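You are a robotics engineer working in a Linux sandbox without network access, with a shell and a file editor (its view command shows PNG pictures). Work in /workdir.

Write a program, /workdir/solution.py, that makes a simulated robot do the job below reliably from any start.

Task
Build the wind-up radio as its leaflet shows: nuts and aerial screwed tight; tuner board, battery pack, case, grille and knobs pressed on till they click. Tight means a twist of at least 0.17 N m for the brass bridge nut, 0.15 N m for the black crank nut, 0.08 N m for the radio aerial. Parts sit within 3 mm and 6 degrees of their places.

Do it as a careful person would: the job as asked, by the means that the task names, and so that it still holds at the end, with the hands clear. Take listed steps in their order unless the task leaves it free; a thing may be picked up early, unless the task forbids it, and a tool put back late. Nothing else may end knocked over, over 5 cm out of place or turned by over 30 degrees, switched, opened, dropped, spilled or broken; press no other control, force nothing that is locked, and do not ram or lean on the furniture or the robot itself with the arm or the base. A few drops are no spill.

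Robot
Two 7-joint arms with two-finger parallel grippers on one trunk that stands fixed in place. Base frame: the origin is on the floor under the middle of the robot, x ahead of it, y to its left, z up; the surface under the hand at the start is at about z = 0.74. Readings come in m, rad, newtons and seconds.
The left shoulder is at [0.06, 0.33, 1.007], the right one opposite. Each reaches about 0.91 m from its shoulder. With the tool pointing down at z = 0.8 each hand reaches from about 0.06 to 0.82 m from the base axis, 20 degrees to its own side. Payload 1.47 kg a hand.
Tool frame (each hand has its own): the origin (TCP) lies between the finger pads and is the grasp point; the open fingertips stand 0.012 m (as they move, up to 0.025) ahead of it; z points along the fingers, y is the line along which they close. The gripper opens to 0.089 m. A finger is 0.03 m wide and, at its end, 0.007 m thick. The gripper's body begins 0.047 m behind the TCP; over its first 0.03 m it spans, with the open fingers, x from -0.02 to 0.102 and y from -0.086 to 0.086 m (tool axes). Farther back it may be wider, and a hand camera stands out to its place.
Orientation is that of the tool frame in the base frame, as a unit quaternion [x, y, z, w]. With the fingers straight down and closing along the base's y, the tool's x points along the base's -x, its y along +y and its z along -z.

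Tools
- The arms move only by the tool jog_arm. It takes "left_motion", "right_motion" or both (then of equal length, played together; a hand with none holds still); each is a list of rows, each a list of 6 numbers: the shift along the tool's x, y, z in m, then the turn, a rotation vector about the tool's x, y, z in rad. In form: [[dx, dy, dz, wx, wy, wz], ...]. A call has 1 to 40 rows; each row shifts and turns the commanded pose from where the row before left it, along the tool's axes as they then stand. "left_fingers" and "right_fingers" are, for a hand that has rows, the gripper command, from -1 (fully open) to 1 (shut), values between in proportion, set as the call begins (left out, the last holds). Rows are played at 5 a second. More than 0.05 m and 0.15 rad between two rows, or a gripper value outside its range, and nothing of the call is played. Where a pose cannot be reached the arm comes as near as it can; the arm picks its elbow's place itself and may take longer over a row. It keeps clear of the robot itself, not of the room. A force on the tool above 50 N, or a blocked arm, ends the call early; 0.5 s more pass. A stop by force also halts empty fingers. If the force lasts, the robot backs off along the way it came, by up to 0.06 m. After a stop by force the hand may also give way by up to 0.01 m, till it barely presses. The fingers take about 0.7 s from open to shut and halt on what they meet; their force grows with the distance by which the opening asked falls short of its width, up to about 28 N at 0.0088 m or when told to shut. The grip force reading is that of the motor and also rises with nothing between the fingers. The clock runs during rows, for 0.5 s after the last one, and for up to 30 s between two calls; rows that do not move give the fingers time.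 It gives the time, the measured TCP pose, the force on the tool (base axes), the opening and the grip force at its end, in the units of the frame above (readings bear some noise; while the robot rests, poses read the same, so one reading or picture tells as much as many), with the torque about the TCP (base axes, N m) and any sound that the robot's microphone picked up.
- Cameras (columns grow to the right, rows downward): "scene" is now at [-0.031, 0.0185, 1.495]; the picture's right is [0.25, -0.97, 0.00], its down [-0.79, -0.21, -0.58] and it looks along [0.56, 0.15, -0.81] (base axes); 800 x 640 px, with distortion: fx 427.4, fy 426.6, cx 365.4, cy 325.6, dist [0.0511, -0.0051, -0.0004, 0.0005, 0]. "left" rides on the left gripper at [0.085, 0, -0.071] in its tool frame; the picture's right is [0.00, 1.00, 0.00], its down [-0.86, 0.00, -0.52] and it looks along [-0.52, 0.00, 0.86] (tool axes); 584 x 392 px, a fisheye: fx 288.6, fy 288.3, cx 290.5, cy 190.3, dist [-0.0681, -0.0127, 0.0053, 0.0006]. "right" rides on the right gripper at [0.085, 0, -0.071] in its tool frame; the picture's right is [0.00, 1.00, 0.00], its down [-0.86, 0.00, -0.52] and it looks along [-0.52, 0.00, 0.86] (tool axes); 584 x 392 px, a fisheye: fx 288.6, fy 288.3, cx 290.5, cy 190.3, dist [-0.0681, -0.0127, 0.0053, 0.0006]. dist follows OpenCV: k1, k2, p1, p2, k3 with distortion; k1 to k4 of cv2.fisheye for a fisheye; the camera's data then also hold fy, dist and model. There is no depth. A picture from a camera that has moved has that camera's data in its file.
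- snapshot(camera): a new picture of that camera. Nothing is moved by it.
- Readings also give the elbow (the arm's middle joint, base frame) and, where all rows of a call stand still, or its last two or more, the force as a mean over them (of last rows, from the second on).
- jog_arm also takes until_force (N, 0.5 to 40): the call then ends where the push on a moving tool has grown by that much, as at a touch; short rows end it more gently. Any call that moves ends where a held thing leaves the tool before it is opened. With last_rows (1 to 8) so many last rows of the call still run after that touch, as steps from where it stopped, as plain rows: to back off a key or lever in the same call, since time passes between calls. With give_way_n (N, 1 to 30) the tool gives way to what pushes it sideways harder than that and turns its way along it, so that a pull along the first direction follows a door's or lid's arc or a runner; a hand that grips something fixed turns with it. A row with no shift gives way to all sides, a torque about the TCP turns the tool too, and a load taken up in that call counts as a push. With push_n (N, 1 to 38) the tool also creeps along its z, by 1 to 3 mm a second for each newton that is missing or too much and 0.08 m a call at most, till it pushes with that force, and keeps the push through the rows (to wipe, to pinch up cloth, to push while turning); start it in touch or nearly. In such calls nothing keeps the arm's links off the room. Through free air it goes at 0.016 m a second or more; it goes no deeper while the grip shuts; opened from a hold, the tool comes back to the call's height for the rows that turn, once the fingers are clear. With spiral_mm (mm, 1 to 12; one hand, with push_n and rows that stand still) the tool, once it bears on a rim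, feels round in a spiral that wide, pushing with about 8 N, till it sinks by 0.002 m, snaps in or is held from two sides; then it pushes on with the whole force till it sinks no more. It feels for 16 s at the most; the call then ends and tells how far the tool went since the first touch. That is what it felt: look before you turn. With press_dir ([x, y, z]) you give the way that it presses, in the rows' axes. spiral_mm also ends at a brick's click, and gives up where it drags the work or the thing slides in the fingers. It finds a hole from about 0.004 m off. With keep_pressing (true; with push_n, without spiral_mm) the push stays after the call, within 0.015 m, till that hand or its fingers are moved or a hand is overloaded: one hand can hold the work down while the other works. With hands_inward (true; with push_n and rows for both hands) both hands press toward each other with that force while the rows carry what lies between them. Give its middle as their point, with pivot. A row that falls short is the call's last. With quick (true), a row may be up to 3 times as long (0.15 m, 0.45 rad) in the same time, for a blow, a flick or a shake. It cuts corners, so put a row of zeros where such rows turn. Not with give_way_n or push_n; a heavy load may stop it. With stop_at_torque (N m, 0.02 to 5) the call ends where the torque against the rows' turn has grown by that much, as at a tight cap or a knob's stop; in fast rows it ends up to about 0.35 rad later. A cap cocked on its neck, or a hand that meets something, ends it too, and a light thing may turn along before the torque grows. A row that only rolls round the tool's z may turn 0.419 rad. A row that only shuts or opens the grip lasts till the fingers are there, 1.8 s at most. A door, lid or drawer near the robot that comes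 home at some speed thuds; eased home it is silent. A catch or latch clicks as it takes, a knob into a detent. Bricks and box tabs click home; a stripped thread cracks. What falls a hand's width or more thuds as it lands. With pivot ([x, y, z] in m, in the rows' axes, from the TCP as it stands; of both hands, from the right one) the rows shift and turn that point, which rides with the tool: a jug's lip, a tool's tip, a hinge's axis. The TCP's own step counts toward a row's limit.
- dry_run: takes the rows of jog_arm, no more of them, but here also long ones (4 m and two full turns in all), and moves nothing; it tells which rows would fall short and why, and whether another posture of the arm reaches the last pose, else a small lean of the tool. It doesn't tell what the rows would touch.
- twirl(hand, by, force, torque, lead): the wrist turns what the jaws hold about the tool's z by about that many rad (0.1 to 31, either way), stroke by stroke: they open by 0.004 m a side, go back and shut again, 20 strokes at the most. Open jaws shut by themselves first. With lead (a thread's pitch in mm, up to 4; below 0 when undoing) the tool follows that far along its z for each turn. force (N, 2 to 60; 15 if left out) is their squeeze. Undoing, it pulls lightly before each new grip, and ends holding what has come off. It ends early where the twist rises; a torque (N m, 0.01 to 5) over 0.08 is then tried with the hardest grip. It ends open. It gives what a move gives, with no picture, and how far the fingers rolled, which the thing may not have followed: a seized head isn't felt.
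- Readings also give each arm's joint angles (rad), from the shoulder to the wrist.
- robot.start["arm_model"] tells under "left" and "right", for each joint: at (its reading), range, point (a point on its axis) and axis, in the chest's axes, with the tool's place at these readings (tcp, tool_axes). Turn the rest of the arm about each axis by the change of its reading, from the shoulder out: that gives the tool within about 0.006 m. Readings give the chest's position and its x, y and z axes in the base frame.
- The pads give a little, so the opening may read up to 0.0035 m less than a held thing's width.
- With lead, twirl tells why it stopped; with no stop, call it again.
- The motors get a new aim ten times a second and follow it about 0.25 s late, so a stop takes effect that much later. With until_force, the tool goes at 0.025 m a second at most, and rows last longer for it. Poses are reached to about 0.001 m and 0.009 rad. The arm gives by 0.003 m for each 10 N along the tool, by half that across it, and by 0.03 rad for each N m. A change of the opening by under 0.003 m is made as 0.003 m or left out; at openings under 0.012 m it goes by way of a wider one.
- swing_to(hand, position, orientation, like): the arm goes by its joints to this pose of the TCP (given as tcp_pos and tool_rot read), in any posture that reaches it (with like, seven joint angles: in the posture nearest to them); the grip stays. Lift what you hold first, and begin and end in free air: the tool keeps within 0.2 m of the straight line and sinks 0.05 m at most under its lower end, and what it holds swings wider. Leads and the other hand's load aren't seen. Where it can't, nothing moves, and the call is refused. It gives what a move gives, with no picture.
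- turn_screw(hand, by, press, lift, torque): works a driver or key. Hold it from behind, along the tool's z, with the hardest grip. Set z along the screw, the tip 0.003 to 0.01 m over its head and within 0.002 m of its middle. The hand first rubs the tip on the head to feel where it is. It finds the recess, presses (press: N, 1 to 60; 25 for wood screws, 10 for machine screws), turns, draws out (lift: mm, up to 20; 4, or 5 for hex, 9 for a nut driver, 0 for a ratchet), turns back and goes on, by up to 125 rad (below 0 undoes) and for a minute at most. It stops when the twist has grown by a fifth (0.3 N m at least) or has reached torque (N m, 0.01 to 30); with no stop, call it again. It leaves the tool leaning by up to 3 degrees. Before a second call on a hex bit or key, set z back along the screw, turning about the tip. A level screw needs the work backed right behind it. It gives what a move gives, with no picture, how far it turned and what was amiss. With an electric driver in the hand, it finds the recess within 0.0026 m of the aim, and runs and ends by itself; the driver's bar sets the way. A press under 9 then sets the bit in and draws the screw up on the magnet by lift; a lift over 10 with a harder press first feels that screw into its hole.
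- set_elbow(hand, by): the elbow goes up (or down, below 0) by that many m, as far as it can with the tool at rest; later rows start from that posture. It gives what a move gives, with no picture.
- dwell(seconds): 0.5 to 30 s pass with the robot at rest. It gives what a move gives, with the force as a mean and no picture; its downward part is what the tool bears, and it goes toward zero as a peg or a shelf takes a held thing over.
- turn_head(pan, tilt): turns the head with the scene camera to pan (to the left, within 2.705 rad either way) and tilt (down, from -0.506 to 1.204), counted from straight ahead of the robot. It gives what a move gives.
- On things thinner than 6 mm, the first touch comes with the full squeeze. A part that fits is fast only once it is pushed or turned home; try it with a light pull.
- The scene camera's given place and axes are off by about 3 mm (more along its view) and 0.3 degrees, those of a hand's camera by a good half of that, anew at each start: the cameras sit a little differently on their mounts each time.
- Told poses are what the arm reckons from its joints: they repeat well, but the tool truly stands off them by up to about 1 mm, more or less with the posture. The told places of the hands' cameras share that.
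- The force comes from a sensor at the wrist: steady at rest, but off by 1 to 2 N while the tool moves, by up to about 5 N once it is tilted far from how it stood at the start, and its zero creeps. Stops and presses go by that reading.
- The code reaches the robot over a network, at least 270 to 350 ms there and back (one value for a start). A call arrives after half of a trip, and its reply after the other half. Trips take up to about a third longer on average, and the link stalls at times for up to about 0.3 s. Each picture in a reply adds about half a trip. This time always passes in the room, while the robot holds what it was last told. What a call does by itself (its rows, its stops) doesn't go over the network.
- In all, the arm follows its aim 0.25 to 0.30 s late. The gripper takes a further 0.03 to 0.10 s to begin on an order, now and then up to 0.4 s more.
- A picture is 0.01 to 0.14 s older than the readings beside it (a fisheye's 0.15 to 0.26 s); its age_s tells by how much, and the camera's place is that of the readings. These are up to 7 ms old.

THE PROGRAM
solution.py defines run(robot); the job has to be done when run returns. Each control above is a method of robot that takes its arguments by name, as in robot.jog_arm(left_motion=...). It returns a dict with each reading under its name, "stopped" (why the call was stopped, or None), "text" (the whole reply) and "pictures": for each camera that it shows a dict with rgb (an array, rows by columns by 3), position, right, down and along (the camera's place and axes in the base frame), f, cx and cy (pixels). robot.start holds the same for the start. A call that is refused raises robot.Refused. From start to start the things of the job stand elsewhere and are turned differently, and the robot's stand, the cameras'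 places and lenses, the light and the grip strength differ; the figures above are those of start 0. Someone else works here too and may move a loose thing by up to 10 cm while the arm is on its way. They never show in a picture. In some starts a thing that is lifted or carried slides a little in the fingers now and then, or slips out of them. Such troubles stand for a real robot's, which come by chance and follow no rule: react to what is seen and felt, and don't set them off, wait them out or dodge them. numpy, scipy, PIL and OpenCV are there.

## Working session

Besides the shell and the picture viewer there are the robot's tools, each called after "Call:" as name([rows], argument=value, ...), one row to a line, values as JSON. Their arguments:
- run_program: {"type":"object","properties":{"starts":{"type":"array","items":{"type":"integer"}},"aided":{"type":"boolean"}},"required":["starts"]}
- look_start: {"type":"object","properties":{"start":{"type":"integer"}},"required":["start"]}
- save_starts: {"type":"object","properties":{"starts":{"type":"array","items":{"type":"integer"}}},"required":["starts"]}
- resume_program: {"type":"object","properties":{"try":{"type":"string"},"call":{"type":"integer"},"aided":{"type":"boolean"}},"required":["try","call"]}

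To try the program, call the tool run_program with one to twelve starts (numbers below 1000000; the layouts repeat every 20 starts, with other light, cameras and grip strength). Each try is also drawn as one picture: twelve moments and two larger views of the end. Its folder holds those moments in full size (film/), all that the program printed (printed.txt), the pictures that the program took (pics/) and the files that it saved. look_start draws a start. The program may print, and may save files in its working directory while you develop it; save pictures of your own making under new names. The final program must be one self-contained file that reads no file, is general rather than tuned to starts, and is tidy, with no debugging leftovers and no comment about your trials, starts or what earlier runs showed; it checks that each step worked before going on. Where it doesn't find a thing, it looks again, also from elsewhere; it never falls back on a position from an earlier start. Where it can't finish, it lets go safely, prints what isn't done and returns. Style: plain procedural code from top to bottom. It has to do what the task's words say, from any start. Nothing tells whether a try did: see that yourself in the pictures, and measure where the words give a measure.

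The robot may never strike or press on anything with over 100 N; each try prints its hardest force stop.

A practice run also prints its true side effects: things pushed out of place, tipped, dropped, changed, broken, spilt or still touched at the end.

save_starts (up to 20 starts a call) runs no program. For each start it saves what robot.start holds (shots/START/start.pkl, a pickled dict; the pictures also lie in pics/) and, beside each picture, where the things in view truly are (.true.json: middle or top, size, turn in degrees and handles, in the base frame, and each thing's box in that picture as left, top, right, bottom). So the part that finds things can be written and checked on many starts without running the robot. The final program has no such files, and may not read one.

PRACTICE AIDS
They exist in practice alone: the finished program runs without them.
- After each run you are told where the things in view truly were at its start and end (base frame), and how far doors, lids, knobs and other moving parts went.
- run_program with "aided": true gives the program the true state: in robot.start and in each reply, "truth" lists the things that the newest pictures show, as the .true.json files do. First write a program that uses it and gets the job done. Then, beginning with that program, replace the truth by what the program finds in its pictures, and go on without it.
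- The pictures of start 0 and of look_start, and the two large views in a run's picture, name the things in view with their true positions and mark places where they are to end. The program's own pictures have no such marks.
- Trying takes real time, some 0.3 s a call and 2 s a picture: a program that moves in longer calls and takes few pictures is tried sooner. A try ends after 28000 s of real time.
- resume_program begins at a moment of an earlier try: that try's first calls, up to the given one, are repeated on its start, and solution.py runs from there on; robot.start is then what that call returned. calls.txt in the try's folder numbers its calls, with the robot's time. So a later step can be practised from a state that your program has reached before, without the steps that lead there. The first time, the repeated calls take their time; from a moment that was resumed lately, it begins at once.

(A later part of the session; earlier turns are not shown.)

```bash
cd /workdir/w; cat src/f_plan.py src/g_look.py
```

```text
# ---------------------------------------------------------------------------------------------------- planning


def step(kind, x, y, z, entry, slack=4.5, finish="set"):
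    """A part's place on the chassis, the height at which it first meets what takes it, how far over its place it may
    come to rest when lightly set in (all in mm), and how it is made fast."""
    return SimpleNamespace(kind=kind, place=frame(np.array([x, y, z]) * MM), entry=(entry - z) * MM, slack=slack * MM, finish=finish)


STEPS = [step("dynamo", 41.2, 35, 11.7, 21.5), step("drum", -50, 35, 12, 111),
         step("cream gear", -15, 35, 11.7, 54.5), step("red gear", 15, 35, 11.7, 54.5),
         step("spacer", -92, 35, 11.7, 64.5), step("spacer", 74, 35, 11.7, 64.5), step("bridge", -9, 35, 47, 111),
         step("brass nut", -92, 35, 53, 64.5, 8.7, "screw"), step("brass nut", 74, 35, 53, 64.5, 8.7, "screw"),
         step("battery", 94, -35, 12, 27.7, 12, "press"), step("tuner", 20, -35, 23.7, 32.5, 4.5, "press"),
         step("speaker", -68, -35, 11.7, 21.5), step("case", 0, 0, 11.7, 52, 4.5, "press"),
         step("knob", -3, -31, 75.3, 85, 5, "press"), step("knob", 43, -31, 75.3, 85, 5, "press"),
         step("grille", -68, -35, 75, 80.7, 4.6, "press"), step("crank", -50, 35, 92, 111),
         step("aerial", 98, 45, 75.7, 85.7, 7.2, "screw"), step("black nut", -50, 35, 101, 111, 8, "screw")]

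# Where a part may be pinched: the width, the direction of the pads' faces in degrees from its x, the upright line
# (x, y, z0, z1) midway between the pads in mm, and how much speaks against it.
HANDLES = {"dynamo": [(27.6, 0, 0, 0, 0, 21.8, 0)], "drum": [(16, 0, 0, 0, 14, 80, 0)], "spacer": [(15.6, 0, 0, 0, 0, 35.2, 0)],
           "cream gear": [(42.8, 0, 0, 0, 15, 24, 0), (12.8, 0, 0, 0, 24, 34.2, 0.5), (17.6, 0, 0, 0, 0, 15, 0.5)],
           "red gear": [(38.4, 0, 0, 0, 24, 33, 0), (13.2, 0, 0, 0, 0, 14.5, 0.5)], "bridge": [(26, 0, 1, 0, 0, 6, 0)],
           "brass nut": [(24, 0, 0, 0, 3, 14.2, 0)], "black nut": [(24.6, 0, 0, 0, 0, 16, 0)],
           "battery": [(28, 0, -2, 0, 1, 49, 0), (28, 0, 2, 0, 1, 49, 0), (14, 90, 0, 0, 1, 49, 0.3)],
           "tuner": [(64.4, 90, -0.7, 4, 3, 17.6, 0), (51.6, 90, 0, 4, 20, 61, 0.5), (19.6, 90, -23, 4, 4.5, 19.6, 2),
                     (16.8, 90, 23, 4, 4.5, 17.6, 2.5)], "case": [(20, 0, 0, 16.5, 63, 78, 0)],
           "speaker": [(55.6, 0, 0, 0, 41.7, 48.3, 0), (32, 0, 0, 0, 0, 20, 0)],
           "knob": [(24.8, 0, 0, 0, 0, 15.8, 0)], "grille": [(57.8, 0, 0, 0, 0, 12.3, 0)],
           "crank": [(23.6, 0, 0, 0, 0, 8.6, 0), (13.4, 0, 26, 0, 0, 8.4, 0.5), (67.4, 90, 21.9, 0, 0, 8.4, 4)],
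           "aerial": [(15.4, 0, 0, 0, 10, 31, 0), (5.6, 0, 0, 0, 31, 84, 0.5)]}
# From what slant, in degrees, a part that is let go on the table still comes to stand upright.
SLANTS = {"dynamo": 30, "drum": 20, "cream gear": 10, "red gear": 5, "spacer": 10, "brass nut": 20, "black nut": 25,
          "tuner": 35, "speaker": 10, "knob": 25, "grille": 75, "crank": 25, "bridge": 0, "case": 0}
PAD = np.array([14.7, 36]) * MM
PAD_PLACES = [(0, 1.3), (0, 5), (0, 9), (-11, 4), (11, 4), (-7, 7), (7, 7)]
REGRIP = 5.0


@functools.cache
def grips(kind):
    """All ways to hold this kind of thing: the tool's poses in its frame, the widths, and how insecure they are."""
    poses, widths, costs = [], [], []
    for width, side, x, y, z0, z1, dislike in HANDLES[kind]:
        tip, line = tip_reach(width * MM), np.linspace([x, y, z0], [x, y, z1], 40) * MM
        corners = np.array(list(itertools.product((-PAD[0], PAD[0]), np.array([-1, 1]) * (width / 2 * MM + GAP), [tip])))
        anchors = np.linspace([x, y, z0 + 3], [x, y, z1 - 3], int(np.clip((z1 - z0) / 3, 2, 5))) * MM
        for yaw, lean in itertools.product((side, side + 180), range(0, 360, 10)):
            axes = pointing(np.radians(yaw), np.radians(lean))
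            for anchor, (aside, depth) in itertools.product(anchors, PAD_PLACES):
                pose = frame(anchor - axes @ [aside * MM, 0, tip - depth * MM], axes)
                touch, hull = carry(inverse(pose), line), carry(inverse(pose), HULLS[kind])
                held = (z1 - z0) * np.mean((np.abs(touch[:, 0]) < PAD[0] - MM) & (np.abs(touch[:, 2] - tip + PAD[1] / 2) < PAD[1] / 2))
                beyond = np.abs(hull[:, 1]) - width / 2 * MM
                in_the_way = ((beyond > 0.6 * MM) & (np.abs(hull[:, 0]) < PAD[0] + 1.5 * MM)
                              & ((beyond < GAP + 0.015) | (hull[:, 2] < tip - 0.035)))
                if (held > min(6.5, 0.65 * (z1 - z0)) and (depth > 2 or lean % 180 == 0) and hull[:, 2].min() > -43 * MM
                        and not (in_the_way & (hull[:, 2] < tip + MM)).any()
                        and clearance(SHAPES[kind], carry(pose, corners)).min() > MM):
                    poses.append(pose)
                    widths.append(width * MM)
                    costs.append(dislike + 0.03 * abs(aside) + 6 / min(held, 20) + 0.5 / depth + 0.6 * (lean > 0)
                                 + 5 * (length(hull - CAMERA[:3, 3]).min() < 0.065))
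    return SimpleNamespace(poses=np.array(poses), widths=np.array(widths), costs=np.array(costs), gap=GAP)


def pinches(kind, pose):
    """Like grips, but any way at all to pinch a thing from above as it lies, with the fingers barely open."""
    closings = [pose[:3, 2], *(pose @ spins(kind)[:12])[:, :3, 1]] if kind in ROUND else pose[:3, :3].T
    centre, ticks, poses, widths, costs = middle(kind, pose), np.arange(-54, 55) * MM, [], [], []
    for closing, lean in itertools.product(closings, np.radians(range(-48, 49, 12))):
        if abs(closing[2]) > 0.5:
            continue
        along = rot(lean * closing) @ unit(closing * closing[2] - UP)
        axes = np.column_stack([np.cross(closing, along), closing, along])
        plane = centre + ticks[:, None, None] * axes[:, 0] + ticks[:, None] * along
        faces = [0.2 - cast_at(SHAPES[kind], pose, plane + 0.2 * side * closing, -side * closing)[0] for side in (1, -1)]
        faces = np.maximum.accumulate(np.maximum(faces, -1), 2)
        held, swept = maximum_filter1d(faces, 23, 1)[:, ::4, :-5:2], maximum_filter1d(faces, 35, 1)[:, ::4, 5::2]
        top = ((carry(pose, HULLS[kind]) - centre) @ along).min()
        for row, column in np.argwhere((held > -1).all(0) & (swept - held < 0.3 * MM).all(0) & (held.sum(0) < OPEN - 6 * MM)):
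            aside, tip, width = ticks[4 * row], ticks[2 * column + 4], round(held[:, row, column].sum(), 3)
            if tip - top < 0.05:
                place = centre + axes @ [aside, -np.diff(held[:, row, column])[0] / 2, tip - tip_reach(width)]
                poses += [inverse(pose) @ frame(place, axes * [side, side, 1]) for side in (1, -1)]
                widths += [width] * 2
                costs += [80 * np.hypot(aside, tip - 8 * MM)] * 2
    return SimpleNamespace(poses=np.reshape(poses, (-1, 4, 4)), widths=np.array(widths), costs=np.array(costs), gap=2.5 * MM)


def spins(kind):
    """The turns about its axis that leave a thing looking the same."""
    count = 24 if kind in ROUND else 2 if kind == "battery" else 1
    return np.array([frame(axes=rot([0, 0, 2 * np.pi * i / count])) for i in range(count)])


def levelled(kind, pose):
    """The pose of a round thing spun till its y is level."""
    return pose @ frame(axes=rot([0, 0, np.arctan2(pose[2, 1], pose[2, 0]) * (kind in ROUND)]))


def backed(tools, by):
    return tools @ frame([0, 0, -by])


def awkwardness(job, grip, poses, chosen, ground):
    """For each pose of the thing and each chosen grip: the tool's pose, and how much it leans and is crowded."""
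    tools = (poses[:, None] @ grip.poses[chosen]).reshape(-1, 4, 4)
    widths = np.tile(grip.widths[chosen], len(poses))
    lean = np.arccos(np.clip(-tools[:, 2, 2], -1, 1))
    cost = np.where((lean < 1.13) & (np.abs(tools[:, 2, 1]) < 0.5), 1.2 * lean ** 2 + 6 * tools[:, 2, 1] ** 2, np.inf)
    for width, back in itertools.product(set(widths), (0, 0.02, 0.04)):
        rows = np.flatnonzero(np.isfinite(cost) & (widths == width) & ((lean > 0.1) | (back == 0)))
        for some in np.array_split(rows, len(rows) // 300 + 1):
            cost[some] += crowding(job, backed(tools[some], back), width, ground, grip.gap) * (0.1 if back else 1)
    return tools, cost


def effort(job, grip, poses, chosen, ground, rise=0.09):
    """What it costs each hand, at each pose of the thing and by each chosen grip, to hold it there and lift it."""
    tools, cost = awkwardness(job, grip, poses, chosen, ground)
    costs, rows = np.tile(cost, (2, 1)), np.flatnonzero(np.isfinite(cost))
    for (side, hand), some in itertools.product(enumerate(HANDS), np.array_split(rows, len(rows) // 500 + 1)):
        costs[side, some] += np.maximum(*(postures(job, hand, there, ground)[1] for there in (
            tools[some], frame([0, 0, rise]) @ tools[some]))) / 2
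    return costs.reshape(2, len(poses), len(chosen))


def layings(kind):
    """The ways to put a thing down: its axes when let go, the number of the rest that it falls into, and the risk."""
    ways = []
    stands = [rest @ spin[:3, :3] for rest in rests(kind)[kind not in SLANTS:] for spin in spins(kind)[::12 if kind in ROUND else 1]]
    for number, stand in enumerate(stands):
        upright = stand[2, 2] > 0.99
        most = SLANTS[kind] if upright else 0 if stand[2, 2] < -0.99 else 20
        for slant, axis in itertools.product(range(-most, most + 1, 5), np.eye(3)[kind in ROUND:2]):
            ways.append((rot(np.radians(slant) * axis) @ stand, number, 2 * (slant / (most + 5)) ** 2 + 1.5 * (not upright)))
    return stands, *map(np.array, zip(*ways))


def free_spots(job, thing, goal):
    """Some roomy places on the table on the way from the thing to its goal, and what speaks against each."""
    free = job.open_ground & job.table & (heights([other for other in job.things if other is not thing]) < TABLE + MM)
    room = cv2.distanceTransform(np.uint8(free), cv2.DIST_L2, 5)[::5, ::5].ravel() * CELL - min(RADII[thing.kind], 0.035)
    places = GROUND[::5, ::5].reshape(-1, 2)
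    cost = np.where(room > 0.012, 25 * np.maximum(0.06 - room, 0) + 8 * np.maximum(np.abs(places[:, 0] - 0.45) - 0.13, 0)
                    + 2 * length(places - thing.pose[:2, 3]) + 3 * length(places - goal[:2, 3]), np.inf)
    spots = []
    while len(spots) < 14 and np.isfinite(cost.min()):
        spots.append((places[cost.argmin()], cost.min()))
        cost[length(places - spots[-1][0]) < 0.065] = np.inf
    return spots


def seats(job, step):
    """The poses in which a part sits rightly."""
    return job.chassis.pose @ step.place @ spins(step.kind)


def final_effort(job, step, ground):
    """For each hand and grip, what it costs to put the part in. Under a press, it slides up between the fingers."""
    grip = grips(step.kind)
    lean = np.arccos(np.clip(-grip.poses[:, 2, 2], -1, 1))
    allowed = np.flatnonzero(lean < (0.55 if step.kind in SLANTS else 1.13))
    poses = frame([0, 0, -3 * MM if step.finish == "press" else -0.5 * MM]) @ seats(job, step)
    costs = np.full((2, len(lean)), np.inf)
    costs[:, allowed] = effort(job, grip, poses, allowed, ground, step.entry + 0.045).min(1)
    return costs + grip.costs + 2 * lean


def move_plan(cost, side, grip, number, pose, laying=None):
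    """A way to go on with a part: the hand, its grip on the part, the part's pose as that grip sees it, and the pose
    in which to lay it down afresh (None if it goes straight to its place)."""
    return SimpleNamespace(cost=cost, hand=HANDS[side], grip=grip.poses[number], width=grip.widths[number], gap=grip.gap,
                           pose=pose, laying=laying)


def taking_effort(job, grip, poses, chosen, ground):
    """The effort of taking a part, which grows the more the try is like one that has failed."""
    costs = effort(job, grip, poses, chosen, ground)
    for hand, failed in job.failures:
        likeness = np.einsum("pij,gjk,ik->pg", poses[:, :3, :3], grip.poses[chosen, :3, :3], failed[:3, :3])
        costs[HANDS.index(hand)] += 0.5 + 2.5 * np.exp(3 * (likeness - 3)) + 0.5 * job.random.random(likeness.shape)
    return costs


def plan(job, thing, step):
    """The best way to go on with a part: straight to its place, by way of the table, or just out of a tight spot."""
    kind, ground, grip = thing.kind, terrain(job, thing), grips(thing.kind)
    poses = levelled(kind, thing.pose) @ spins(kind)[:12 if kind in ROUND else 1]
    final, spots, plans = final_effort(job, step, ground), free_spots(job, thing, seats(job, step)[0]), []
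    chosen = np.flatnonzero(np.isfinite(final).any(0))
    direct = taking_effort(job, grip, poses, chosen, ground) + final[:, None, chosen]
    if np.isfinite(direct).any():
        side, spin, number = np.unravel_index(direct.argmin(), direct.shape)
        plans.append(move_plan(direct.min(), side, grip, chosen[number], poses[spin]))
    if spots and direct.min(initial=np.inf) > final.min() + REGRIP + 3:
        plans += detours(job, kind, poses, final, spots, ground)
    if spots and (not plans or len(job.failures) % 4 == 3):
        plans = rescues(job, kind, poses[0], spots, ground) or plans
    if not plans:
        thing.sure = False
        raise Trouble(f"no way was found to take the {kind}")
    return min(plans, key=lambda plan: plan.cost)


def laid_out(kind, attitude, spots):
    """The poses of a thing with this attitude on the table, at each spot and turned twelve ways about the vertical."""
    lying = np.array([resting(kind, yaw @ attitude, (0, 0), TABLE) for yaw in rot(np.outer(np.arange(12) * np.pi / 6, UP))])
    return np.concatenate([frame([*place, 0]) @ lying for place, _ in spots])


def laying_effort(job, kind, grip, number, start, lying, ground):
    """What it costs each hand to bring a part by this grip from its start to each of these poses on the table."""
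    turn = 3 - np.trace(lying[:, :3, :3] @ start[:3, :3].T, axis1=1, axis2=2)
    taken = (ground[2][cells(placed(lying, SKINS[kind]))] > TABLE + MM).any(1)
    return effort(job, grip, lying, [number], ground)[..., 0] + np.where(taken, np.inf, 0.15 * turn)


def detours(job, kind, poses, final, spots, ground):
    """Good plans for laying a part down so that it can be taken better."""
    grip, plans = grips(kind), []
    stands, axes, outcomes, risks = layings(kind)
    every, bare = np.arange(len(grip.costs)), [np.full_like(ground[0], TABLE)] * 4

    def on_bare_table(attitudes):
        lying = np.array([resting(kind, attitude, (0.5, 0.2), TABLE) for attitude in attitudes])
        return awkwardness(job, grip, lying, every, bare)[1].reshape(len(lying), -1)

    taking, laying, onward = on_bare_table(stands), on_bare_table(axes) + risks[:, None] + grip.costs + REGRIP, final
    for _ in range(3):
        prospects = laying + (taking + onward.min(0)).min(1)[outcomes, None]
        onward = np.minimum(final, prospects.min(0) + REGRIP)
    chosen = np.flatnonzero(np.isfinite(prospects.min(0)))
    first = taking_effort(job, grip, poses, chosen, ground)

    @functools.cache
    def afterwards(outcome):
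        costs = taking[outcome] + onward
        numbers = np.unique(np.argsort(costs + 0.3 * job.random.random(costs.shape))[:, :8])
        costs = effort(job, grip, laid_out(kind, stands[outcome], spots), numbers, ground) + onward[:, None, numbers]
        costs = costs.min((0, 2)).reshape(len(spots), -1) + [[cost] for _, cost in spots]
        return costs.min(1).repeat(costs.shape[1]) if kind in ROUND and abs(stands[outcome][2, 2]) > 0.99 else costs.ravel()

    hopes = first.min(1) + prospects.min(0)[chosen]
    for side, column in zip(*np.unravel_index(np.argsort(hopes.ravel())[:40], hopes.shape)):
        if hopes[side, column] >= min([plan.cost for plan in plans] + [np.inf]) - 4:
            break
        number, start = chosen[column], poses[first[side, :, column].argmin()]
        for way in np.argsort(prospects[:, number])[:4]:
            if np.isfinite(prospects[way, number]):
                lying = laid_out(kind, axes[way], spots)
                costs = (laying_effort(job, kind, grip, number, start, lying, ground)[side] + afterwards(outcomes[way])
                         + first[side, :, column].min() + risks[way] + grip.costs[number] + REGRIP)
                if np.isfinite(costs.min()):
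                    plans.append(move_plan(costs.min(), side, grip, number, start, lying[costs.argmin()]))
    return plans


def rescues(job, kind, pose, spots, ground):
    """Good plans for picking a part out of a tight spot, to lay it down in the open just as it is."""
    grip, lying, plans = pinches(kind, pose), laid_out(kind, pose[:3, :3], spots), []
    first = taking_effort(job, grip, pose[None], np.arange(len(grip.costs)), ground)[:, 0] + grip.costs
    for side, number in zip(*np.unravel_index(np.argsort(first.ravel())[:20], first.shape)):
        costs = (laying_effort(job, kind, grip, number, pose, lying, ground)[side] + first[side, number]
                 + np.repeat([cost for _, cost in spots], len(lying) // len(spots)))
        if np.isfinite(costs.min()):
            plans.append(move_plan(costs.min(), side, grip, number, pose, lying[costs.argmin()]))
    return plans


# ---------------------------------------------------------------------------------------------------- looking

SURVEY = [("left", 0.37, 0.5), ("left", 0.63, 0.5), ("left", 0.63, 0.24), ("left", 0.37, 0.24),
          ("right", 0.37, -0.3), ("right", 0.63, -0.3), ("right", 0.63, -0.03), ("right", 0.37, -0.03)]
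AIM = np.array([-np.sin(0.42), 0, np.cos(0.42)])


def photograph(job, hand):
    act(job, "dwell", seconds=0.5)
    return make_view(job.robot.snapshot(camera=hand)["pictures"][hand], opening(job, hand), job.offsets[hand])


def open_wide(job, hand):
    if opening(job, hand) < OPEN - 2 * MM:
        set_fingers(job, hand, OPEN)


def camera_at(eye, axes):
    """The pose of the tool with these axes that has its camera here."""
    return frame(eye - axes @ CAMERA[:3, 3], axes)


def look_round(job, place, distance, count):
    """Pictures of a place from several sides, taken by the hand that gets there best."""
    ground = terrain(job)
    ways = list(itertools.product(np.arange(12) * np.pi / 6, (-0.25, 0.1, 0.5, 0.9), (0, 0.05, 0.11)))
    tools = np.array([camera_at(place - (distance + more) * pointing(yaw, lean) @ AIM, pointing(yaw, lean)) for yaw, lean, more in ways])
    eyes = placed(tools, CAMERA[None, :3, 3])[:, 0]
    hidden = (above(ground[0], place + np.linspace(0.25, 1, 16)[:, None, None] * (eyes - place)) < 0).any(0)
    cost = crowding(job, frame([0, 0, -0.02]) @ tools, OPEN, ground) + 4 * hidden + [20 * more for _, _, more in ways]
    cost += 0.3 * job.random.random(len(cost))
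    costs = [cost + postures(job, hand, tools, ground)[1] for hand in HANDS]
    side = np.argmin([np.sort(np.minimum(cost, 20))[:20].mean() - 0.5 * (hand == job.busy) for hand, cost in zip(HANDS, costs)])
    hand, cost, views = HANDS[side], costs[side], []
    open_wide(job, hand)
    while len(views) < count and np.isfinite(cost.min()):
        turn = 3 - np.trace(tools[:, :3, :3] @ tool(job, hand)[:3, :3].T, axis1=1, axis2=2)
        best = (cost + 0.2 * turn).argmin()
        try:
            travel(job, hand, tools[best])
            views.append(photograph(job, hand))
            cost += 8 * np.exp(-(length(unit(eyes - place) - unit(eyes[best] - place)) / 0.6) ** 2)
        except Trouble:
            cost[length(eyes - eyes[best]) < 0.06] = np.inf
        cost[best] = np.inf
    return views


def missing(job):
    """The kinds of the parts whose whereabouts aren't known."""
    kinds = [step.kind for step in STEPS]
    for thing in job.things:
        if thing.kind in kinds:
            kinds.remove(thing.kind)
    return kinds


def loose(job):
    return [thing for thing in job.things if thing.kind not in ("chassis", "rack", "leaflet") and not thing.step]


def on_radio(job, thing):
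    return (np.abs(carry(inverse(job.chassis.pose), middle(thing.kind, thing.pose))[:2]) < SHAPES["chassis"][0, 5:7]).all()


def bare(job):
    """The cells of the ground over which no loose part is known to lie."""
    return heights(loose(job)) < TABLE + MM


def forget(job, things):
    job.things = [thing for thing in job.things if not any(thing is other for other in things)]


def recognise(job, views, allowed, hints=()):
    """Looks in the views for the missing parts, for as long as more of them turn up."""
    hints = [*hints, *(("aerial", rack.pose @ AERIAL_IN_RACK) for rack in job.things if rack.kind == "rack")]
    hints = [(kind, pose) for kind, pose in hints if allowed[cells(middle(kind, pose))]]
    for view in views:
        study(view, job.table, job.things)
    for count in (4, 10, 10):
        wanted = missing(job)
        if identify(wanted, views, allowed & bare(job), job.things, count, hints, -job.leniency) == wanted and count > 4:
            break
        hints = []


def examine(job, place, radius):
    """Looks closely at all that lies about a place."""
    views = look_round(job, place, 0.13 + 1.1 * radius, 3)
    near = [thing for thing in loose(job) if length((middle(thing.kind, thing.pose) - place)[:2]) < radius]
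    forget(job, near)
    known = len(job.things)
    recognise(job, views, job.open_ground & (length(GROUND - place[:2]) < radius + 0.01), [(thing.kind, thing.pose) for thing in near])
    for thing in job.things[known:]:
        thing.sure = length((middle(thing.kind, thing.pose) - place)[:2]) < 0.07
        if thing.kind == "battery":
            thing.sure &= find_contacts(job, thing, views)


def find_contacts(job, battery, views):
    """Turns the battery's pose end for end if the contacts are at its other end. Tells whether the views are clear."""
    centre = middle("battery", battery.pose)
    for view in views:
        study(view, job.table, [thing for thing in job.things if thing is not battery])
    poses = np.array([battery.pose, turned(battery.pose, np.pi * battery.pose[:3, 0], centre)])
    gain = merits("battery", poses, evidence(views, centre, RADII["battery"], 20000))[0]
    battery.pose = poses[gain.argmax()]
    return np.ptp(gain) > 6e-6


def survey(job, afresh):
    """Takes pictures all over the table, from above; afresh, it takes them from other places than before."""
    views = []
    for hand, x, y in SURVEY:
        eye = [x, y, 1.1] + bool(afresh) * job.random.uniform([-0.07, -0.07, -0.03], [0.03, 0.07, 0])
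        tools = np.array([camera_at(eye, pointing(yaw, lean)) for yaw in (0, -0.3, 0.3) for lean in (0.54, 0.35, 0.15)])
        strain = postures(job, hand, tools, terrain(job))[1] + 0.5 * np.arange(len(tools))
        open_wide(job, hand)
        travel(job, hand, tools[strain.argmin()])
        views.append(photograph(job, hand))
        views[-1].hand = hand
    return views


def find_furnishings(job, views):
    """Checks the cameras' places, and finds the table and the large things on it."""
    for hand in HANDS:
        own = [view for view in views if view.hand == hand]
        error = np.median([camera_error(view) for view in own], 0)
        job.offsets[hand] = job.offsets[hand] + error
        for view in own:
            view.eye = view.eye + view.tool[:3, :3] @ error
    job.table, job.things = find_table(views), []
    job.wall = GROUND[job.table][:, 1].min() - 0.035
    for view in views:
        study(view, job.table, [])
    identify(["leaflet"], views, job.table, job.things, 2)
    job.open_ground = open_ground(job.table, job.things[0] if job.things else None)
    if "chassis" in identify(["case", "chassis", "rack"], views, job.open_ground, job.things, 2):
        raise Trouble("the chassis wasn't found")
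    job.chassis = next(thing for thing in job.things if thing.kind == "chassis")
    job.chassis.sure = True


def find_parts(job, views):
    """Finds the missing parts in the survey's pictures, and looks closely where those leave a doubt."""
    unvisited = job.open_ground.copy()
    for _ in range(4):
        recognise(job, views, unvisited)
        for thing in loose(job):
            thing.sure = thing.sure or credible(thing, 0.5) and tilt(thing.pose) < 0.02
        places = [middle(thing.kind, thing.pose) for thing in loose(job) if not thing.sure and not credible(thing, 0.7)]
        places = [place for place in places if unvisited[cells(place)]] or [
            place + 0.015 * UP for kind in dict.fromkeys(missing(job))
            for place in likely_places(kind, views, unvisited & bare(job), job.things, 1)[:1]]
        for place in places:
            if unvisited[cells(place)]:
                examine(job, place, 0.05)
                unvisited &= length(GROUND - place[:2]) > 0.04
        if not missing(job):
            return


def find(job, kind):
    """A loose part of this kind whose pose is well known; one that lies on the radio comes first. One that is gone
    is looked for nearby, then everywhere, with ever less evidence asked for."""
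    for attempt in range(6):
        things = [thing for thing in loose(job) if thing.kind == kind]
        doubtful = [thing for thing in things if not thing.sure]
        if doubtful:
            place = middle(kind, doubtful[0].pose)
            for radius in (0.05, 0.13):
                examine(job, place, radius + RADII[kind] * (kind in ("case", "bridge")))
                if kind not in missing(job):
                    break
                job.leniency = min(job.leniency + 0.3, 1.4)
        elif things and (kind not in missing(job) or attempt > 3):
            return max(things, key=lambda thing: on_radio(job, thing))
        else:
            job.leniency = min(job.leniency + 0.3, 1.4)
            find_parts(job, survey(job, True))
    raise Trouble(f"the {kind} wasn't found")
```

```bash
cd /workdir/w; cat src/h_work.py src/i_run.py
```

```text
# ---------------------------------------------------------------------------------------------------- handling

CLOSE_REACHES = (10, 7, 5, 3, 2, 2)


def aligned(kind, pose, like):
    """The pose, which for a round thing is spun to be as near as can be to the other one."""
    turn = (inverse(pose) @ like)[:2, :2]
    return pose @ frame(axes=rot([0, 0, np.arctan2(turn[1, 0] - turn[0, 1], np.trace(turn)) * (kind in ROUND)]))


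def refit(job, thing, views, spread):
    """Fits a thing to new pictures, and notes how much of its edges and colours they show."""
    others = [other for other in job.things if other is not thing]
    for view in views:
        study(view, job.table, others)
    screens = screens_near(thing.kind, thing.pose, others)
    thing.pose, thing.share = fit(SHAPES[thing.kind], thing.pose, views, np.array(spread), screens, reaches=CLOSE_REACHES)
    thing.colour = colour(thing, views)


def feel(job, hand, start, goal, force=4.0, slow=0.006):
    """Moves straight to the goal, the last bit slowly, unless it meets something. Tells how far short it ended."""
    way, before = (goal - start)[:3, 3], tool(job, hand)
    near = shifted(goal, -unit(way) * min(slow, length(way)))
    follow(job, hand, start, straight(start, near, 0.02) + straight(near, goal, 2 * MM), until_force=force)
    return length(way) - (tool(job, hand) - before)[:3, 3] @ unit(way)


def stand_off(thing, goal):
    """How far the tool has to back off from this pose for its fingertips to be clear of the thing."""
    hull = carry(inverse(goal) @ thing.pose, SKINS[thing.kind])
    return max(0.037 - hull[np.abs(hull[:, 0]) < 0.025, 2].min(initial=0.02), 0.018)


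def withdraw(job, thing):
    """Opens the fingers and draws them back from the thing."""
    here = tool(job, thing.hand)
    set_fingers(job, thing.hand, thing.width + 2 * GAP)
    move(job, thing.hand, backed(here, stand_off(thing, here)), 0.015)


def pinch(job, thing):
    """Shuts the fingers, and makes sure that they hold the thing."""
    set_fingers(job, thing.hand, 0)
    if abs(opening(job, thing.hand) - thing.width + 1.5 * MM) > 3.5 * MM:
        withdraw(job, thing)
        thing.sure = False
        raise Trouble(f"the fingers didn't close on the {thing.kind} as they should")


def take(job, thing, way):
    """Takes a thing up in the planned way, after a last look at it from just before the fingers."""
    hand, grip, pose = way.hand, way.grip, way.pose
    thing.hand, thing.width, back = hand, way.width, stand_off(thing, pose @ grip)
    set_fingers(job, hand, thing.width + 2 * way.gap)
    travel(job, hand, backed(pose @ grip, back))
    view = photograph(job, hand)
    refit(job, thing, [view], [4 * MM, 4 * MM, 0.4 * MM, 0.005, 0.005, 0.08])
    goal = aligned(thing.kind, thing.pose, pose) @ grip
    if thing.share < 0.45 and not credible(thing, -0.5 - job.leniency) or length((goal - pose @ grip)[:3, 3]) > 5 * MM:
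        thing.sure = False
        raise Trouble(f"the {thing.kind} isn't where it was")
    follow(job, hand, view.tool, [backed(goal, back - 6 * MM)])
    if feel(job, hand, backed(goal, back - 6 * MM), goal, 5.0) > 2.5 * MM:
        withdraw(job, thing)
        thing.sure = False
        raise Trouble(f"the fingers met something on their way to the {thing.kind}")
    error = inverse(tool(job, hand)) @ goal
    pinch(job, thing)
    thing.in_hand = thing.gripped = frame(error[:3, 3] * [1, 0, 1], rot(rotvec(error) * [0, 1, 0])) @ inverse(grip)
    thing.pose, job.held = goal @ inverse(grip), thing
    move(job, hand, raised(tool(job, hand), 0.025), 0.009)


def slides(view):
    """The ways in which a thing may slide and swivel between the fingers, in the tool's frame."""
    pads = np.array([0, 0, tip_reach(view.width) - 8 * MM])
    return np.array([shifted(turned(np.eye(4), [0, swivel, 0], pads), np.array([aside, 0, sink]) * MM)
                     for aside, sink, swivel in itertools.product(range(-9, 10, 3), range(-6, 13, 3), np.arange(-3, 4) * 0.12)])


def strayed(thing, poses):
    """How unlikely it is that the held thing has come to sit at these poses in the hand."""
    shifts = length(placed(poses, MIDDLES[thing.kind][None])[:, 0] - middle(thing.kind, thing.gripped))
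    return shifts / 0.02 + length(Rotation.from_matrix(poses[:, :3, :3] @ thing.gripped[:3, :3].T).as_rotvec()) / 0.5


def sight_load(job, view):
    """Notes how the held thing sits in the fingers, where it may have slid, and that it hides part of the view."""
    thing = job.held
    kind, start = thing.kind, view.tool @ thing.gripped
    study(view, job.table, [other for other in job.things if other is not thing])
    rays = evidence([view], middle(kind, start), RADII[kind] + 0.015, 2500)
    guesses = slides(view) @ thing.gripped
    gain, area = merits(kind, view.tool @ guesses, rays)
    slid = view.tool @ guesses[(gain - 0.3 * area * strayed(thing, guesses)).argmax()]
    roll = 0.003 if kind in ROUND else 0.01
    firm, slack = [MM, 0.5 * MM, 0.5 * MM, 0.003, 0.012, roll], [2 * MM, 0.5 * MM, 3 * MM, 0.003, 0.08, roll]
    poses, shares = map(np.array, zip(*(
        fit(SHAPES[kind], guess, [view], np.array(spread), axes=view.tool[:3, :3], reaches=CLOSE_REACHES)
        for guess, spread in ((start, firm), (start, slack), (slid, slack)))))
    gain, area = merits(kind, poses, rays)
    thing.scores = gain / (area.mean() + 1e-9) + 5 * shares - strayed(thing, inverse(view.tool) @ poses)
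    best = (thing.scores - [0, 0.4, 0.5]).argmax()
    thing.in_hand, thing.share = inverse(view.tool) @ poses[best], shares[best]
    if best:
        thing.gripped = thing.in_hand
    view.screens.append((SHAPES[kind], poses[best]))


def lay_down(job, pose):
    """Puts the held thing down in this pose."""
    thing = job.held
    travel(job, thing.hand, raised(pose, 0.025) @ inverse(thing.in_hand))
    view = photograph(job, thing.hand)
    sight_load(job, view)
    over = raised(pose, 0.02) @ inverse(thing.in_hand)
    follow(job, thing.hand, view.tool, straight(view.tool, over, 0.015))
    feel(job, thing.hand, over, raised(over, -0.023), 3.0, 0.01)
    thing.pose, thing.sure, job.held = tool(job, thing.hand) @ thing.in_hand, False, None
    withdraw(job, thing)
    thing.pose = min(settled(thing.kind, thing.pose, [bottom(thing.kind, pose)]),
                     key=lambda rest: length(rotvec(rest @ inverse(thing.pose))))
    thing.sure = tilt(pose) < 0.2 and thing.kind in SLANTS


# ---------------------------------------------------------------------------------------------------- the radio


def assembly(job):
    """The solids of the chassis and of all that sits on it, in its frame."""
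    offsets = [(thing.kind, raised(thing.step.place, thing.height)[[0, 1, 2, 2], 3]) for thing in job.things if thing.step]
    return np.concatenate([SHAPES["chassis"], *(SHAPES[kind] + np.float32([0, *offset, 0, 0, 0]) for kind, offset in offsets)])


def place_radio(job, pose):
    job.chassis.pose = frame([*pose[:2, 3], TABLE], rot([0, 0, np.arctan2(pose[1, 0], pose[0, 0])]))
    for thing in job.things:
        if thing.step:
            thing.pose = job.chassis.pose @ raised(thing.step.place, thing.height)


def sight_radio(job, view):
    """Where the radio stands as this picture has it. The case in the hand hides it."""
    if job.held and job.held.kind == "case":
        return job.chassis.pose
    spread = np.array([3 * MM, 3 * MM, 0.5 * MM, 0.003, 0.003, 0.02])
    pose, job.chassis.share = max((fit(assembly(job), job.chassis.pose, [view], spread, reaches=reaches)
                                   for reaches in (CLOSE_REACHES, (24, 16, *CLOSE_REACHES))), key=lambda found: found[1])
    if job.chassis.share < 0.28:
        job.chassis.sure = False
        raise Trouble("the radio isn't where it was")
    place_radio(job, pose)
    return pose


def find_radio(job):
    """Finds the radio anew."""
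    kind = "case" if any(thing.kind == "case" and thing.step for thing in job.things) else "chassis"
    others = [thing for thing in job.things if thing is not job.chassis and not thing.step]
    views = look_round(job, job.chassis.pose[:3, 3] + 0.04 * UP, 0.32, 3)
    for view in views:
        study(view, job.table, others)
    claims = offers(kind, views, length(GROUND - job.chassis.pose[:2, 3]) < 0.16, others, 2)
    pose, share = max((fit(assembly(job), start, views, FLAT, reaches=(12, 8, 6, 4, 3, 2))
                       for start in [job.chassis.pose, *(claim.pose for claim in claims)]), key=lambda found: found[1])
    if share < 0.28:
        raise Trouble("the radio wasn't found")
    place_radio(job, pose)
    job.chassis.sure = True


def best_tool(job, tools, hands, width, rise, without=None):
    """Of these poses of the tool, the number of that which one of these hands reaches best, and that hand."""
    ground = terrain(job, without)
    crowded = np.minimum(crowding(job, frame([0, 0, MM]) @ tools, width, ground),
                         4 + crowding(job, frame([0, 0, 3 * MM]) @ tools, width, ground, 2 * MM))
    costs = np.array([crowded + 0.5 * (hand != job.busy)
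                      + 0.15 * (3 - np.trace(tools[:, :3, :3] @ tool(job, hand)[:3, :3].T, axis1=1, axis2=2))
                      + sum(postures(job, hand, frame([0, 0, up]) @ tools, ground)[1] for up in (0, rise)) / 2 for hand in hands])
    if np.isinf(costs.min()):
        raise Trouble("no hand gets to the place on the radio")
    side, number = np.unravel_index(costs.argmin(), costs.shape)
    return number, hands[side]


def line_up(job, place, height):
    """Brings the held part, by sight, to this height over its place on the chassis."""
    thing = job.held
    for _ in range(4):
        view = photograph(job, thing.hand)
        sight_load(job, view)
        seat = frame((sight_radio(job, view) @ place)[:3, 3], job.chassis.pose[:3, :3] @ place[:3, :3])
        pose = view.tool @ thing.in_hand
        error = inverse(raised(seat, height)) @ pose
        if length(error[:2, 3]) < MM and length(rotvec(error)) < 0.02:
            break
        goal = raised(seat, height + np.clip(error[2, 3], 0, 2 * length(error[:2, 3]) - 4 * MM).clip(0)) @ inverse(thing.in_hand)
        follow(job, thing.hand, view.tool, straight(view.tool, goal, 0.015))
    else:
        view.tool = goal
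    follow(job, thing.hand, view.tool, straight(view.tool, raised(seat, height - 2 * MM) @ inverse(thing.in_hand), 0.012))


def height_over(job, place):
    """How high the held part is over its place on the chassis."""
    return (tool(job, job.held.hand) @ job.held.in_hand)[2, 3] - TABLE - place[2, 3]


def push(job, hand, force, **options):
    """Pushes straight down with this force for a while."""
    act(job, "jog_arm", **{f"{hand}_motion": [[0] * 6] * 6}, push_n=force, press_dir=(-tool(job, hand)[2, :3]).tolist(), **options)


def lower(job, step, feel_round):
    """Lowers the held part onto its place: lightly, then firmly, then maybe feeling round. Tells whether it got there."""
    hand, harder = job.held.hand, 0
    for _ in range(8):
        here, before = tool(job, hand), height_over(job, step.place)
        if harder == 0:
            feel(job, hand, here, raised(here, -2 * MM - before), slow=0.006)
        else:
            push(job, hand, 8, **({"spiral_mm": 3} if harder == 2 else {}))
            push(job, hand, 1)
        height = height_over(job, step.place)
        if height < step.slack:
            return True
        harder = 0 if height < before - 1.5 * MM and (harder or height < step.entry - 3 * MM) else harder + 1
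        if harder > 1 + feel_round:
            break
    return False


def put_in(job, step):
    """Sets the held part on its place."""
    thing = job.held
    for attempt in range(3):
        tools = seats(job, step) @ inverse(thing.in_hand)
        number, hand = best_tool(job, tools, [thing.hand], thing.width, step.entry + 0.025)
        travel(job, hand, raised(tools[number], step.entry + 0.025))
        line_up(job, step.place @ spins(step.kind)[number], step.entry + 6 * MM)
        job.clicked = False
        if lower(job, step, feel_round=attempt > 0) or job.clicked:
            thing.step, thing.height, thing.fast = step, max(height_over(job, step.place), 0), False
            job.held = None
            return place_radio(job, job.chassis.pose)
        move(job, hand, raised(tool(job, hand), step.entry + 0.025 - height_over(job, step.place)), 0.008)
    job.chassis.sure = False
    raise Trouble(f"the {thing.kind} didn't go onto its place")


def come_to(job, thing, hand, way, width, short=0.0):
    """Brings the hand, by sight, to a part on the radio: to this pose in the chassis' frame, or so much short of it.

    Gives that pose in the base frame."""
    thing.hand, thing.width, back = hand, width, stand_off(thing, job.chassis.pose @ way)
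    set_fingers(job, hand, width + 2 * GAP * (short == 0))
    travel(job, hand, backed(job.chassis.pose @ way, back))
    view = photograph(job, hand)
    goal = frame((sight_radio(job, view) @ way)[:3, 3], (job.chassis.pose @ way)[:3, :3])
    follow(job, hand, view.tool, [backed(goal, back - 6 * MM)])
    if feel(job, hand, backed(goal, back - 6 * MM), backed(goal, short)) > 2.5 * MM + short:
        withdraw(job, thing)
        thing.sure = False
        raise Trouble(f"the fingers met something on their way to the {thing.kind}")
    return goal


def inspect(job, thing):
    """Looks whether a part that was let go is on its place. If one picture leaves a doubt, it takes more."""
    views = [photograph(job, thing.hand)]
    seat = sight_radio(job, views[0]) @ thing.step.place
    for least, leeway in ((1.5, 0), (0.5, 3 * MM)):
        thing.pose = raised(seat, thing.height)
        refit(job, thing, views, [0.3 * MM, 0.3 * MM, 4 * MM, 0.005, 0.005, 0.05])
        error = inverse(seat) @ thing.pose
        if (thing.colour + 5 * thing.share > least and error[2, 3] < thing.step.slack + leeway
                and (thing.kind in ROUND or abs(rotvec(error)[2]) < 0.08)):
            thing.sure = True
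            return place_radio(job, job.chassis.pose)
        if not leeway:
            views = look_round(job, middle(thing.kind, seat), 0.13 + RADII[thing.kind], 3)
    thing.step, thing.sure = None, False
    raise Trouble(f"the {thing.kind} doesn't sit on its place")


# ---------------------------------------------------------------------------------------------------- making fast

# Where the fingertips press on a part (mm), and the opening for that. On the tuner they stand on its two shafts.
TOPS = {"battery": (0, 0, 49.8, 0), "tuner": (0, 4, 61.3, 38.5), "case": (0, 16.5, 78, 0), "knob": (0, 0, 15.8, 0),
        "grille": (0, 0, 12.8, 0)}
TWISTS = {"brass nut": 0.17, "black nut": 0.15, "aerial": 0.08}
# Grips for turning, in the part's frame, with the tool's origin on its axis, and their widths. The aerial's rod is
# too thin for the full twist, so it is finished by its collar, with the hand leaning past the rod.
TURNING = {"brass nut": (frame([0, 0, 0.03], pointing(0)), 0.024), "black nut": (frame([0, 0, 0.031], pointing(0)), 0.0246),
           "aerial": (frame([0, 0, 0.074], pointing(0)), 0.0056)}
COLLAR = (frame([0, 0, 0.042], pointing(0, -0.61)), 0.0154)
TURNS = {"brass nut": 7.2, "black nut": 7.2, "aerial": 4.4}
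NUDGES = np.linspace(-0.25, 0.25, 6)


def press_home(job, thing, force):
    """Goes slowly down till the push has grown to this force."""
    move(job, thing.hand, raised(tool(job, thing.hand), -thing.height - 0.016), 1.5 * MM, until_force=force)


def press(job, thing, in_fingers):
    """Presses a part home: as it is held, and if no click is heard, with the fingertips and more force."""
    if in_fingers:
        if not job.clicked:
            press_home(job, thing, 26)
        thing.fast, thing.height = job.clicked, 0.0
        withdraw(job, thing)
        inspect(job, thing)
    if not thing.fast:
        x, y, z, width = np.array(TOPS[thing.kind]) * MM
        top = frame([x, y, z + tip_reach(width)], pointing(np.pi / 2))
        turns = spins(thing.kind) if thing.kind in ROUND else np.eye(4)[None]
        ways = thing.step.place @ np.concatenate([turns @ top, turns @ top @ frame(axes=rot(np.pi * UP))])
        number, hand = best_tool(job, job.chassis.pose @ ways, HANDS, width, 0.06, thing)
        goal = come_to(job, thing, hand, ways[number], width, thing.step.slack)
        job.clicked = False
        press_home(job, thing, 33)
        home = job.clicked or (tool(job, hand) - goal)[2, 3] < 2 * MM
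        move(job, hand, raised(goal, 0.025), 0.01)
        set_fingers(job, hand, 0.05)
        inspect(job, thing)
        thing.fast = home


def best_arc(job, thing, grip, width, widest):
    """For turning a part on the radio by this grip: the hand, its middle pose in the chassis' frame, and how far it
    may turn to either side, at most by so many twelfths of a half turn."""
    ways, ground, arcs = thing.step.place @ spins(thing.kind) @ grip, terrain(job, thing), []
    tools = job.chassis.pose @ ways
    room, over = crowding(job, tools, width, ground), frame(0.04 * UP) @ backed(tools, stand_off(thing, tools[0]))
    for hand in HANDS:
        joints, strain = postures(job, hand, tools, ground)
        leap = np.abs(joints - np.roll(joints, 1, 0)).max(1) > 0.9
        cost = np.where(leap, np.inf, room + strain)
        coming = np.minimum(postures(job, hand, over, ground)[1], 8) + 0.5 * (hand != job.busy) + 0.3 * job.random.random(len(ways))
        for half in range(1, widest + 1):
            worst = np.max([np.roll(cost, by) for by in range(-half, half + 1)], 0) + coming + 6 / half
            arcs.append((worst.min(), hand, ways[worst.argmin()], half * np.pi / 12))
    cost, *arc = min(arcs, key=lambda arc: arc[0])
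    if np.isinf(cost):
        raise Trouble(f"no hand has room to turn the {thing.kind}")
    return arc


def clockwise(pose, angle):
    return turned(pose, -angle * UP, pose[:3, 3])


def roll(job, hand, centre, angle, width=None, **options):
    """Sets the fingers, if a width is given, and turns the hand till it stands this far clockwise of the centre pose.

    Gives the twist against a clockwise turn that the wrist then reads."""
    before = rotvec(centre @ inverse(tool(job, hand)))[2]
    start = clockwise(centre, before)
    poses = straight(start, clockwise(centre, angle), yaw=before - angle, turn=0.41 if centre[2, 2] < -0.999 else 0.14)
    follow(job, hand, start, [start] * (width is not None) + poses, width, **options)
    return job.reading[f"{hand}_ft_torque"][2]


def take_hold(job, thing, grip, width, widest):
    """Sets open fingers about a part that is to be turned. Gives the tool's pose, and its play to either side."""
    hand, way, half = best_arc(job, thing, grip, width, widest)
    centre = come_to(job, thing, hand, way, width)
    while half > 0.3 and not in_reach(job, hand, centre, [clockwise(centre, side * half) for side in (-1, 0, 1)]):
        half -= np.pi / 12
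    return centre, half


def wind(job, thing, centre, half):
    """Runs a part down, stroke by stroke, till the twist rises or the thread must be at its end."""
    for _ in range(int(TURNS[thing.kind] * np.pi / half) + 1):
        roll(job, thing.hand, centre, -half, thing.width + 2 * GAP)
        roll(job, thing.hand, centre, half, 0, stop_at_torque=0.18)
        if job.reading["stopped"]:
            break
    thing.height = 0.0
    place_radio(job, job.chassis.pose)


def tighten(job, thing, centre):
    """Turns on in small nudges, for as long as the part resists. Tells whether more than the twist that is asked for
    was felt again and again. What the wrist reads with open fingers is taken off."""
    hand, wanted, twists = thing.hand, TWISTS[thing.kind], []
    for _ in range(6):
        idle = [roll(job, hand, centre, angle, thing.width + 2 * GAP) for angle in NUDGES[[-1, 0]]]
        pinch(job, thing)
        for angle, zero in zip(NUDGES[1:], np.linspace(*idle[::-1], len(NUDGES))[1:]):
            twists.append(roll(job, hand, centre, angle) - zero)
            if sum(twist > wanted for twist in twists) >= 4:
                return True
        if len(twists) >= 10 and max(twists[-10:]) < 0.5 * wanted:
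            break
    return False


def screw(job, thing, in_fingers):
    """Runs a part down its thread and tightens it."""
    if in_fingers:
        withdraw(job, thing)
        inspect(job, thing)
    centre, half = take_hold(job, thing, *TURNING[thing.kind], 6)
    wind(job, thing, centre, half)
    if thing.kind == "aerial":
        withdraw(job, thing)
        centre, _ = take_hold(job, thing, *COLLAR, 1)
    tight = tighten(job, thing, centre)
    withdraw(job, thing)
    inspect(job, thing)
    thing.fast = tight


# ---------------------------------------------------------------------------------------------------- the job

PATIENCE = 1500


def new_job(robot):
    return SimpleNamespace(robot=robot, reading=dict(robot.start), arm_model=robot.start["arm_model"], things=[], held=None,
                           chassis=None, clicked=False, wall=-0.45, offsets={hand: np.zeros(3) for hand in HANDS}, busy="left",
                           failures=[], leniency=0.0, random=np.random.default_rng(0))


def seated(job, step):
    return next((thing for thing in job.things if thing.step is step), None)


def is_done(job, step):
    return bool(seated(job, step) and seated(job, step).fast)


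def tidy_up(job):
    """After trouble: lays a load back where it was taken, and finds the radio again if it may have moved."""
    if job.held:
        lay_down(job, job.held.pose)
    if not job.chassis.sure:
        find_radio(job)


def fetch(job, step):
    """Takes a part for this step, laying it down afresh till it is held as it goes in."""
    for _ in range(4):
        thing = find(job, step.kind)
        way = plan(job, thing, step)
        job.failures.append((way.hand, way.pose @ way.grip))
        take(job, thing, way)
        if way.laying is None:
            return thing
        lay_down(job, way.laying)
        job.failures = []
    raise Trouble(f"the {step.kind} still lies badly")


def work_on(job, step):
    """Takes a step of the leaflet from wherever it stands to its end."""
    thing = seated(job, step)
    in_fingers = thing is None
    if in_fingers:
        thing = fetch(job, step)
        put_in(job, step)
    else:
        come_near(job, thing)
        inspect(job, thing)
    if step.finish == "press":
        press(job, thing, in_fingers)
    elif step.finish == "screw":
        screw(job, thing, in_fingers)
    else:
        if in_fingers:
            withdraw(job, thing)
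            inspect(job, thing)
        thing.fast = True


def come_near(job, thing):
    look_round(job, middle(thing.kind, thing.pose), 0.13 + RADII[thing.kind], 1)
    thing.hand = job.busy


def carry_out(job, step):
    """Tries a step till it is done. Tells whether it is."""
    job.failures, job.leniency, begun = [], 0.0, job.reading["t"]
    for _ in range(14):
        try:
            tidy_up(job)
            work_on(job, step)
        except (Trouble, job.robot.Refused) as trouble:
            print(f"{step.kind}: {trouble}")
        if is_done(job, step) or job.reading["t"] > begun + PATIENCE:
            break
    return is_done(job, step)


def take_stock(job):
    """Finds the things on the table. Tells whether the chassis is among them."""
    for attempt in range(3):
        try:
            views = survey(job, attempt)
            find_furnishings(job, views)
            find_parts(job, views)
            return True
        except (Trouble, job.robot.Refused) as trouble:
            print(trouble)
    return False


def leave(job):
    """Puts down what is still held, and takes the hands away from the table."""
    for _ in range(3):
        try:
            if job.held:
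                lay_down(job, job.held.pose)
            for hand in sorted(HANDS, key=lambda hand: hand != job.busy):
                park(job, hand)
            return
        except (Trouble, job.robot.Refused) as trouble:
            print(trouble)


def run(robot):
    job = new_job(robot)
    if take_stock(job):
        for step in STEPS:
            if not carry_out(job, step):
                break
    leave(job)
    undone = [step.kind for step in STEPS if not is_done(job, step)]
    print("Not done: " + ", ".join(undone) if undone else "The radio is built.")
```

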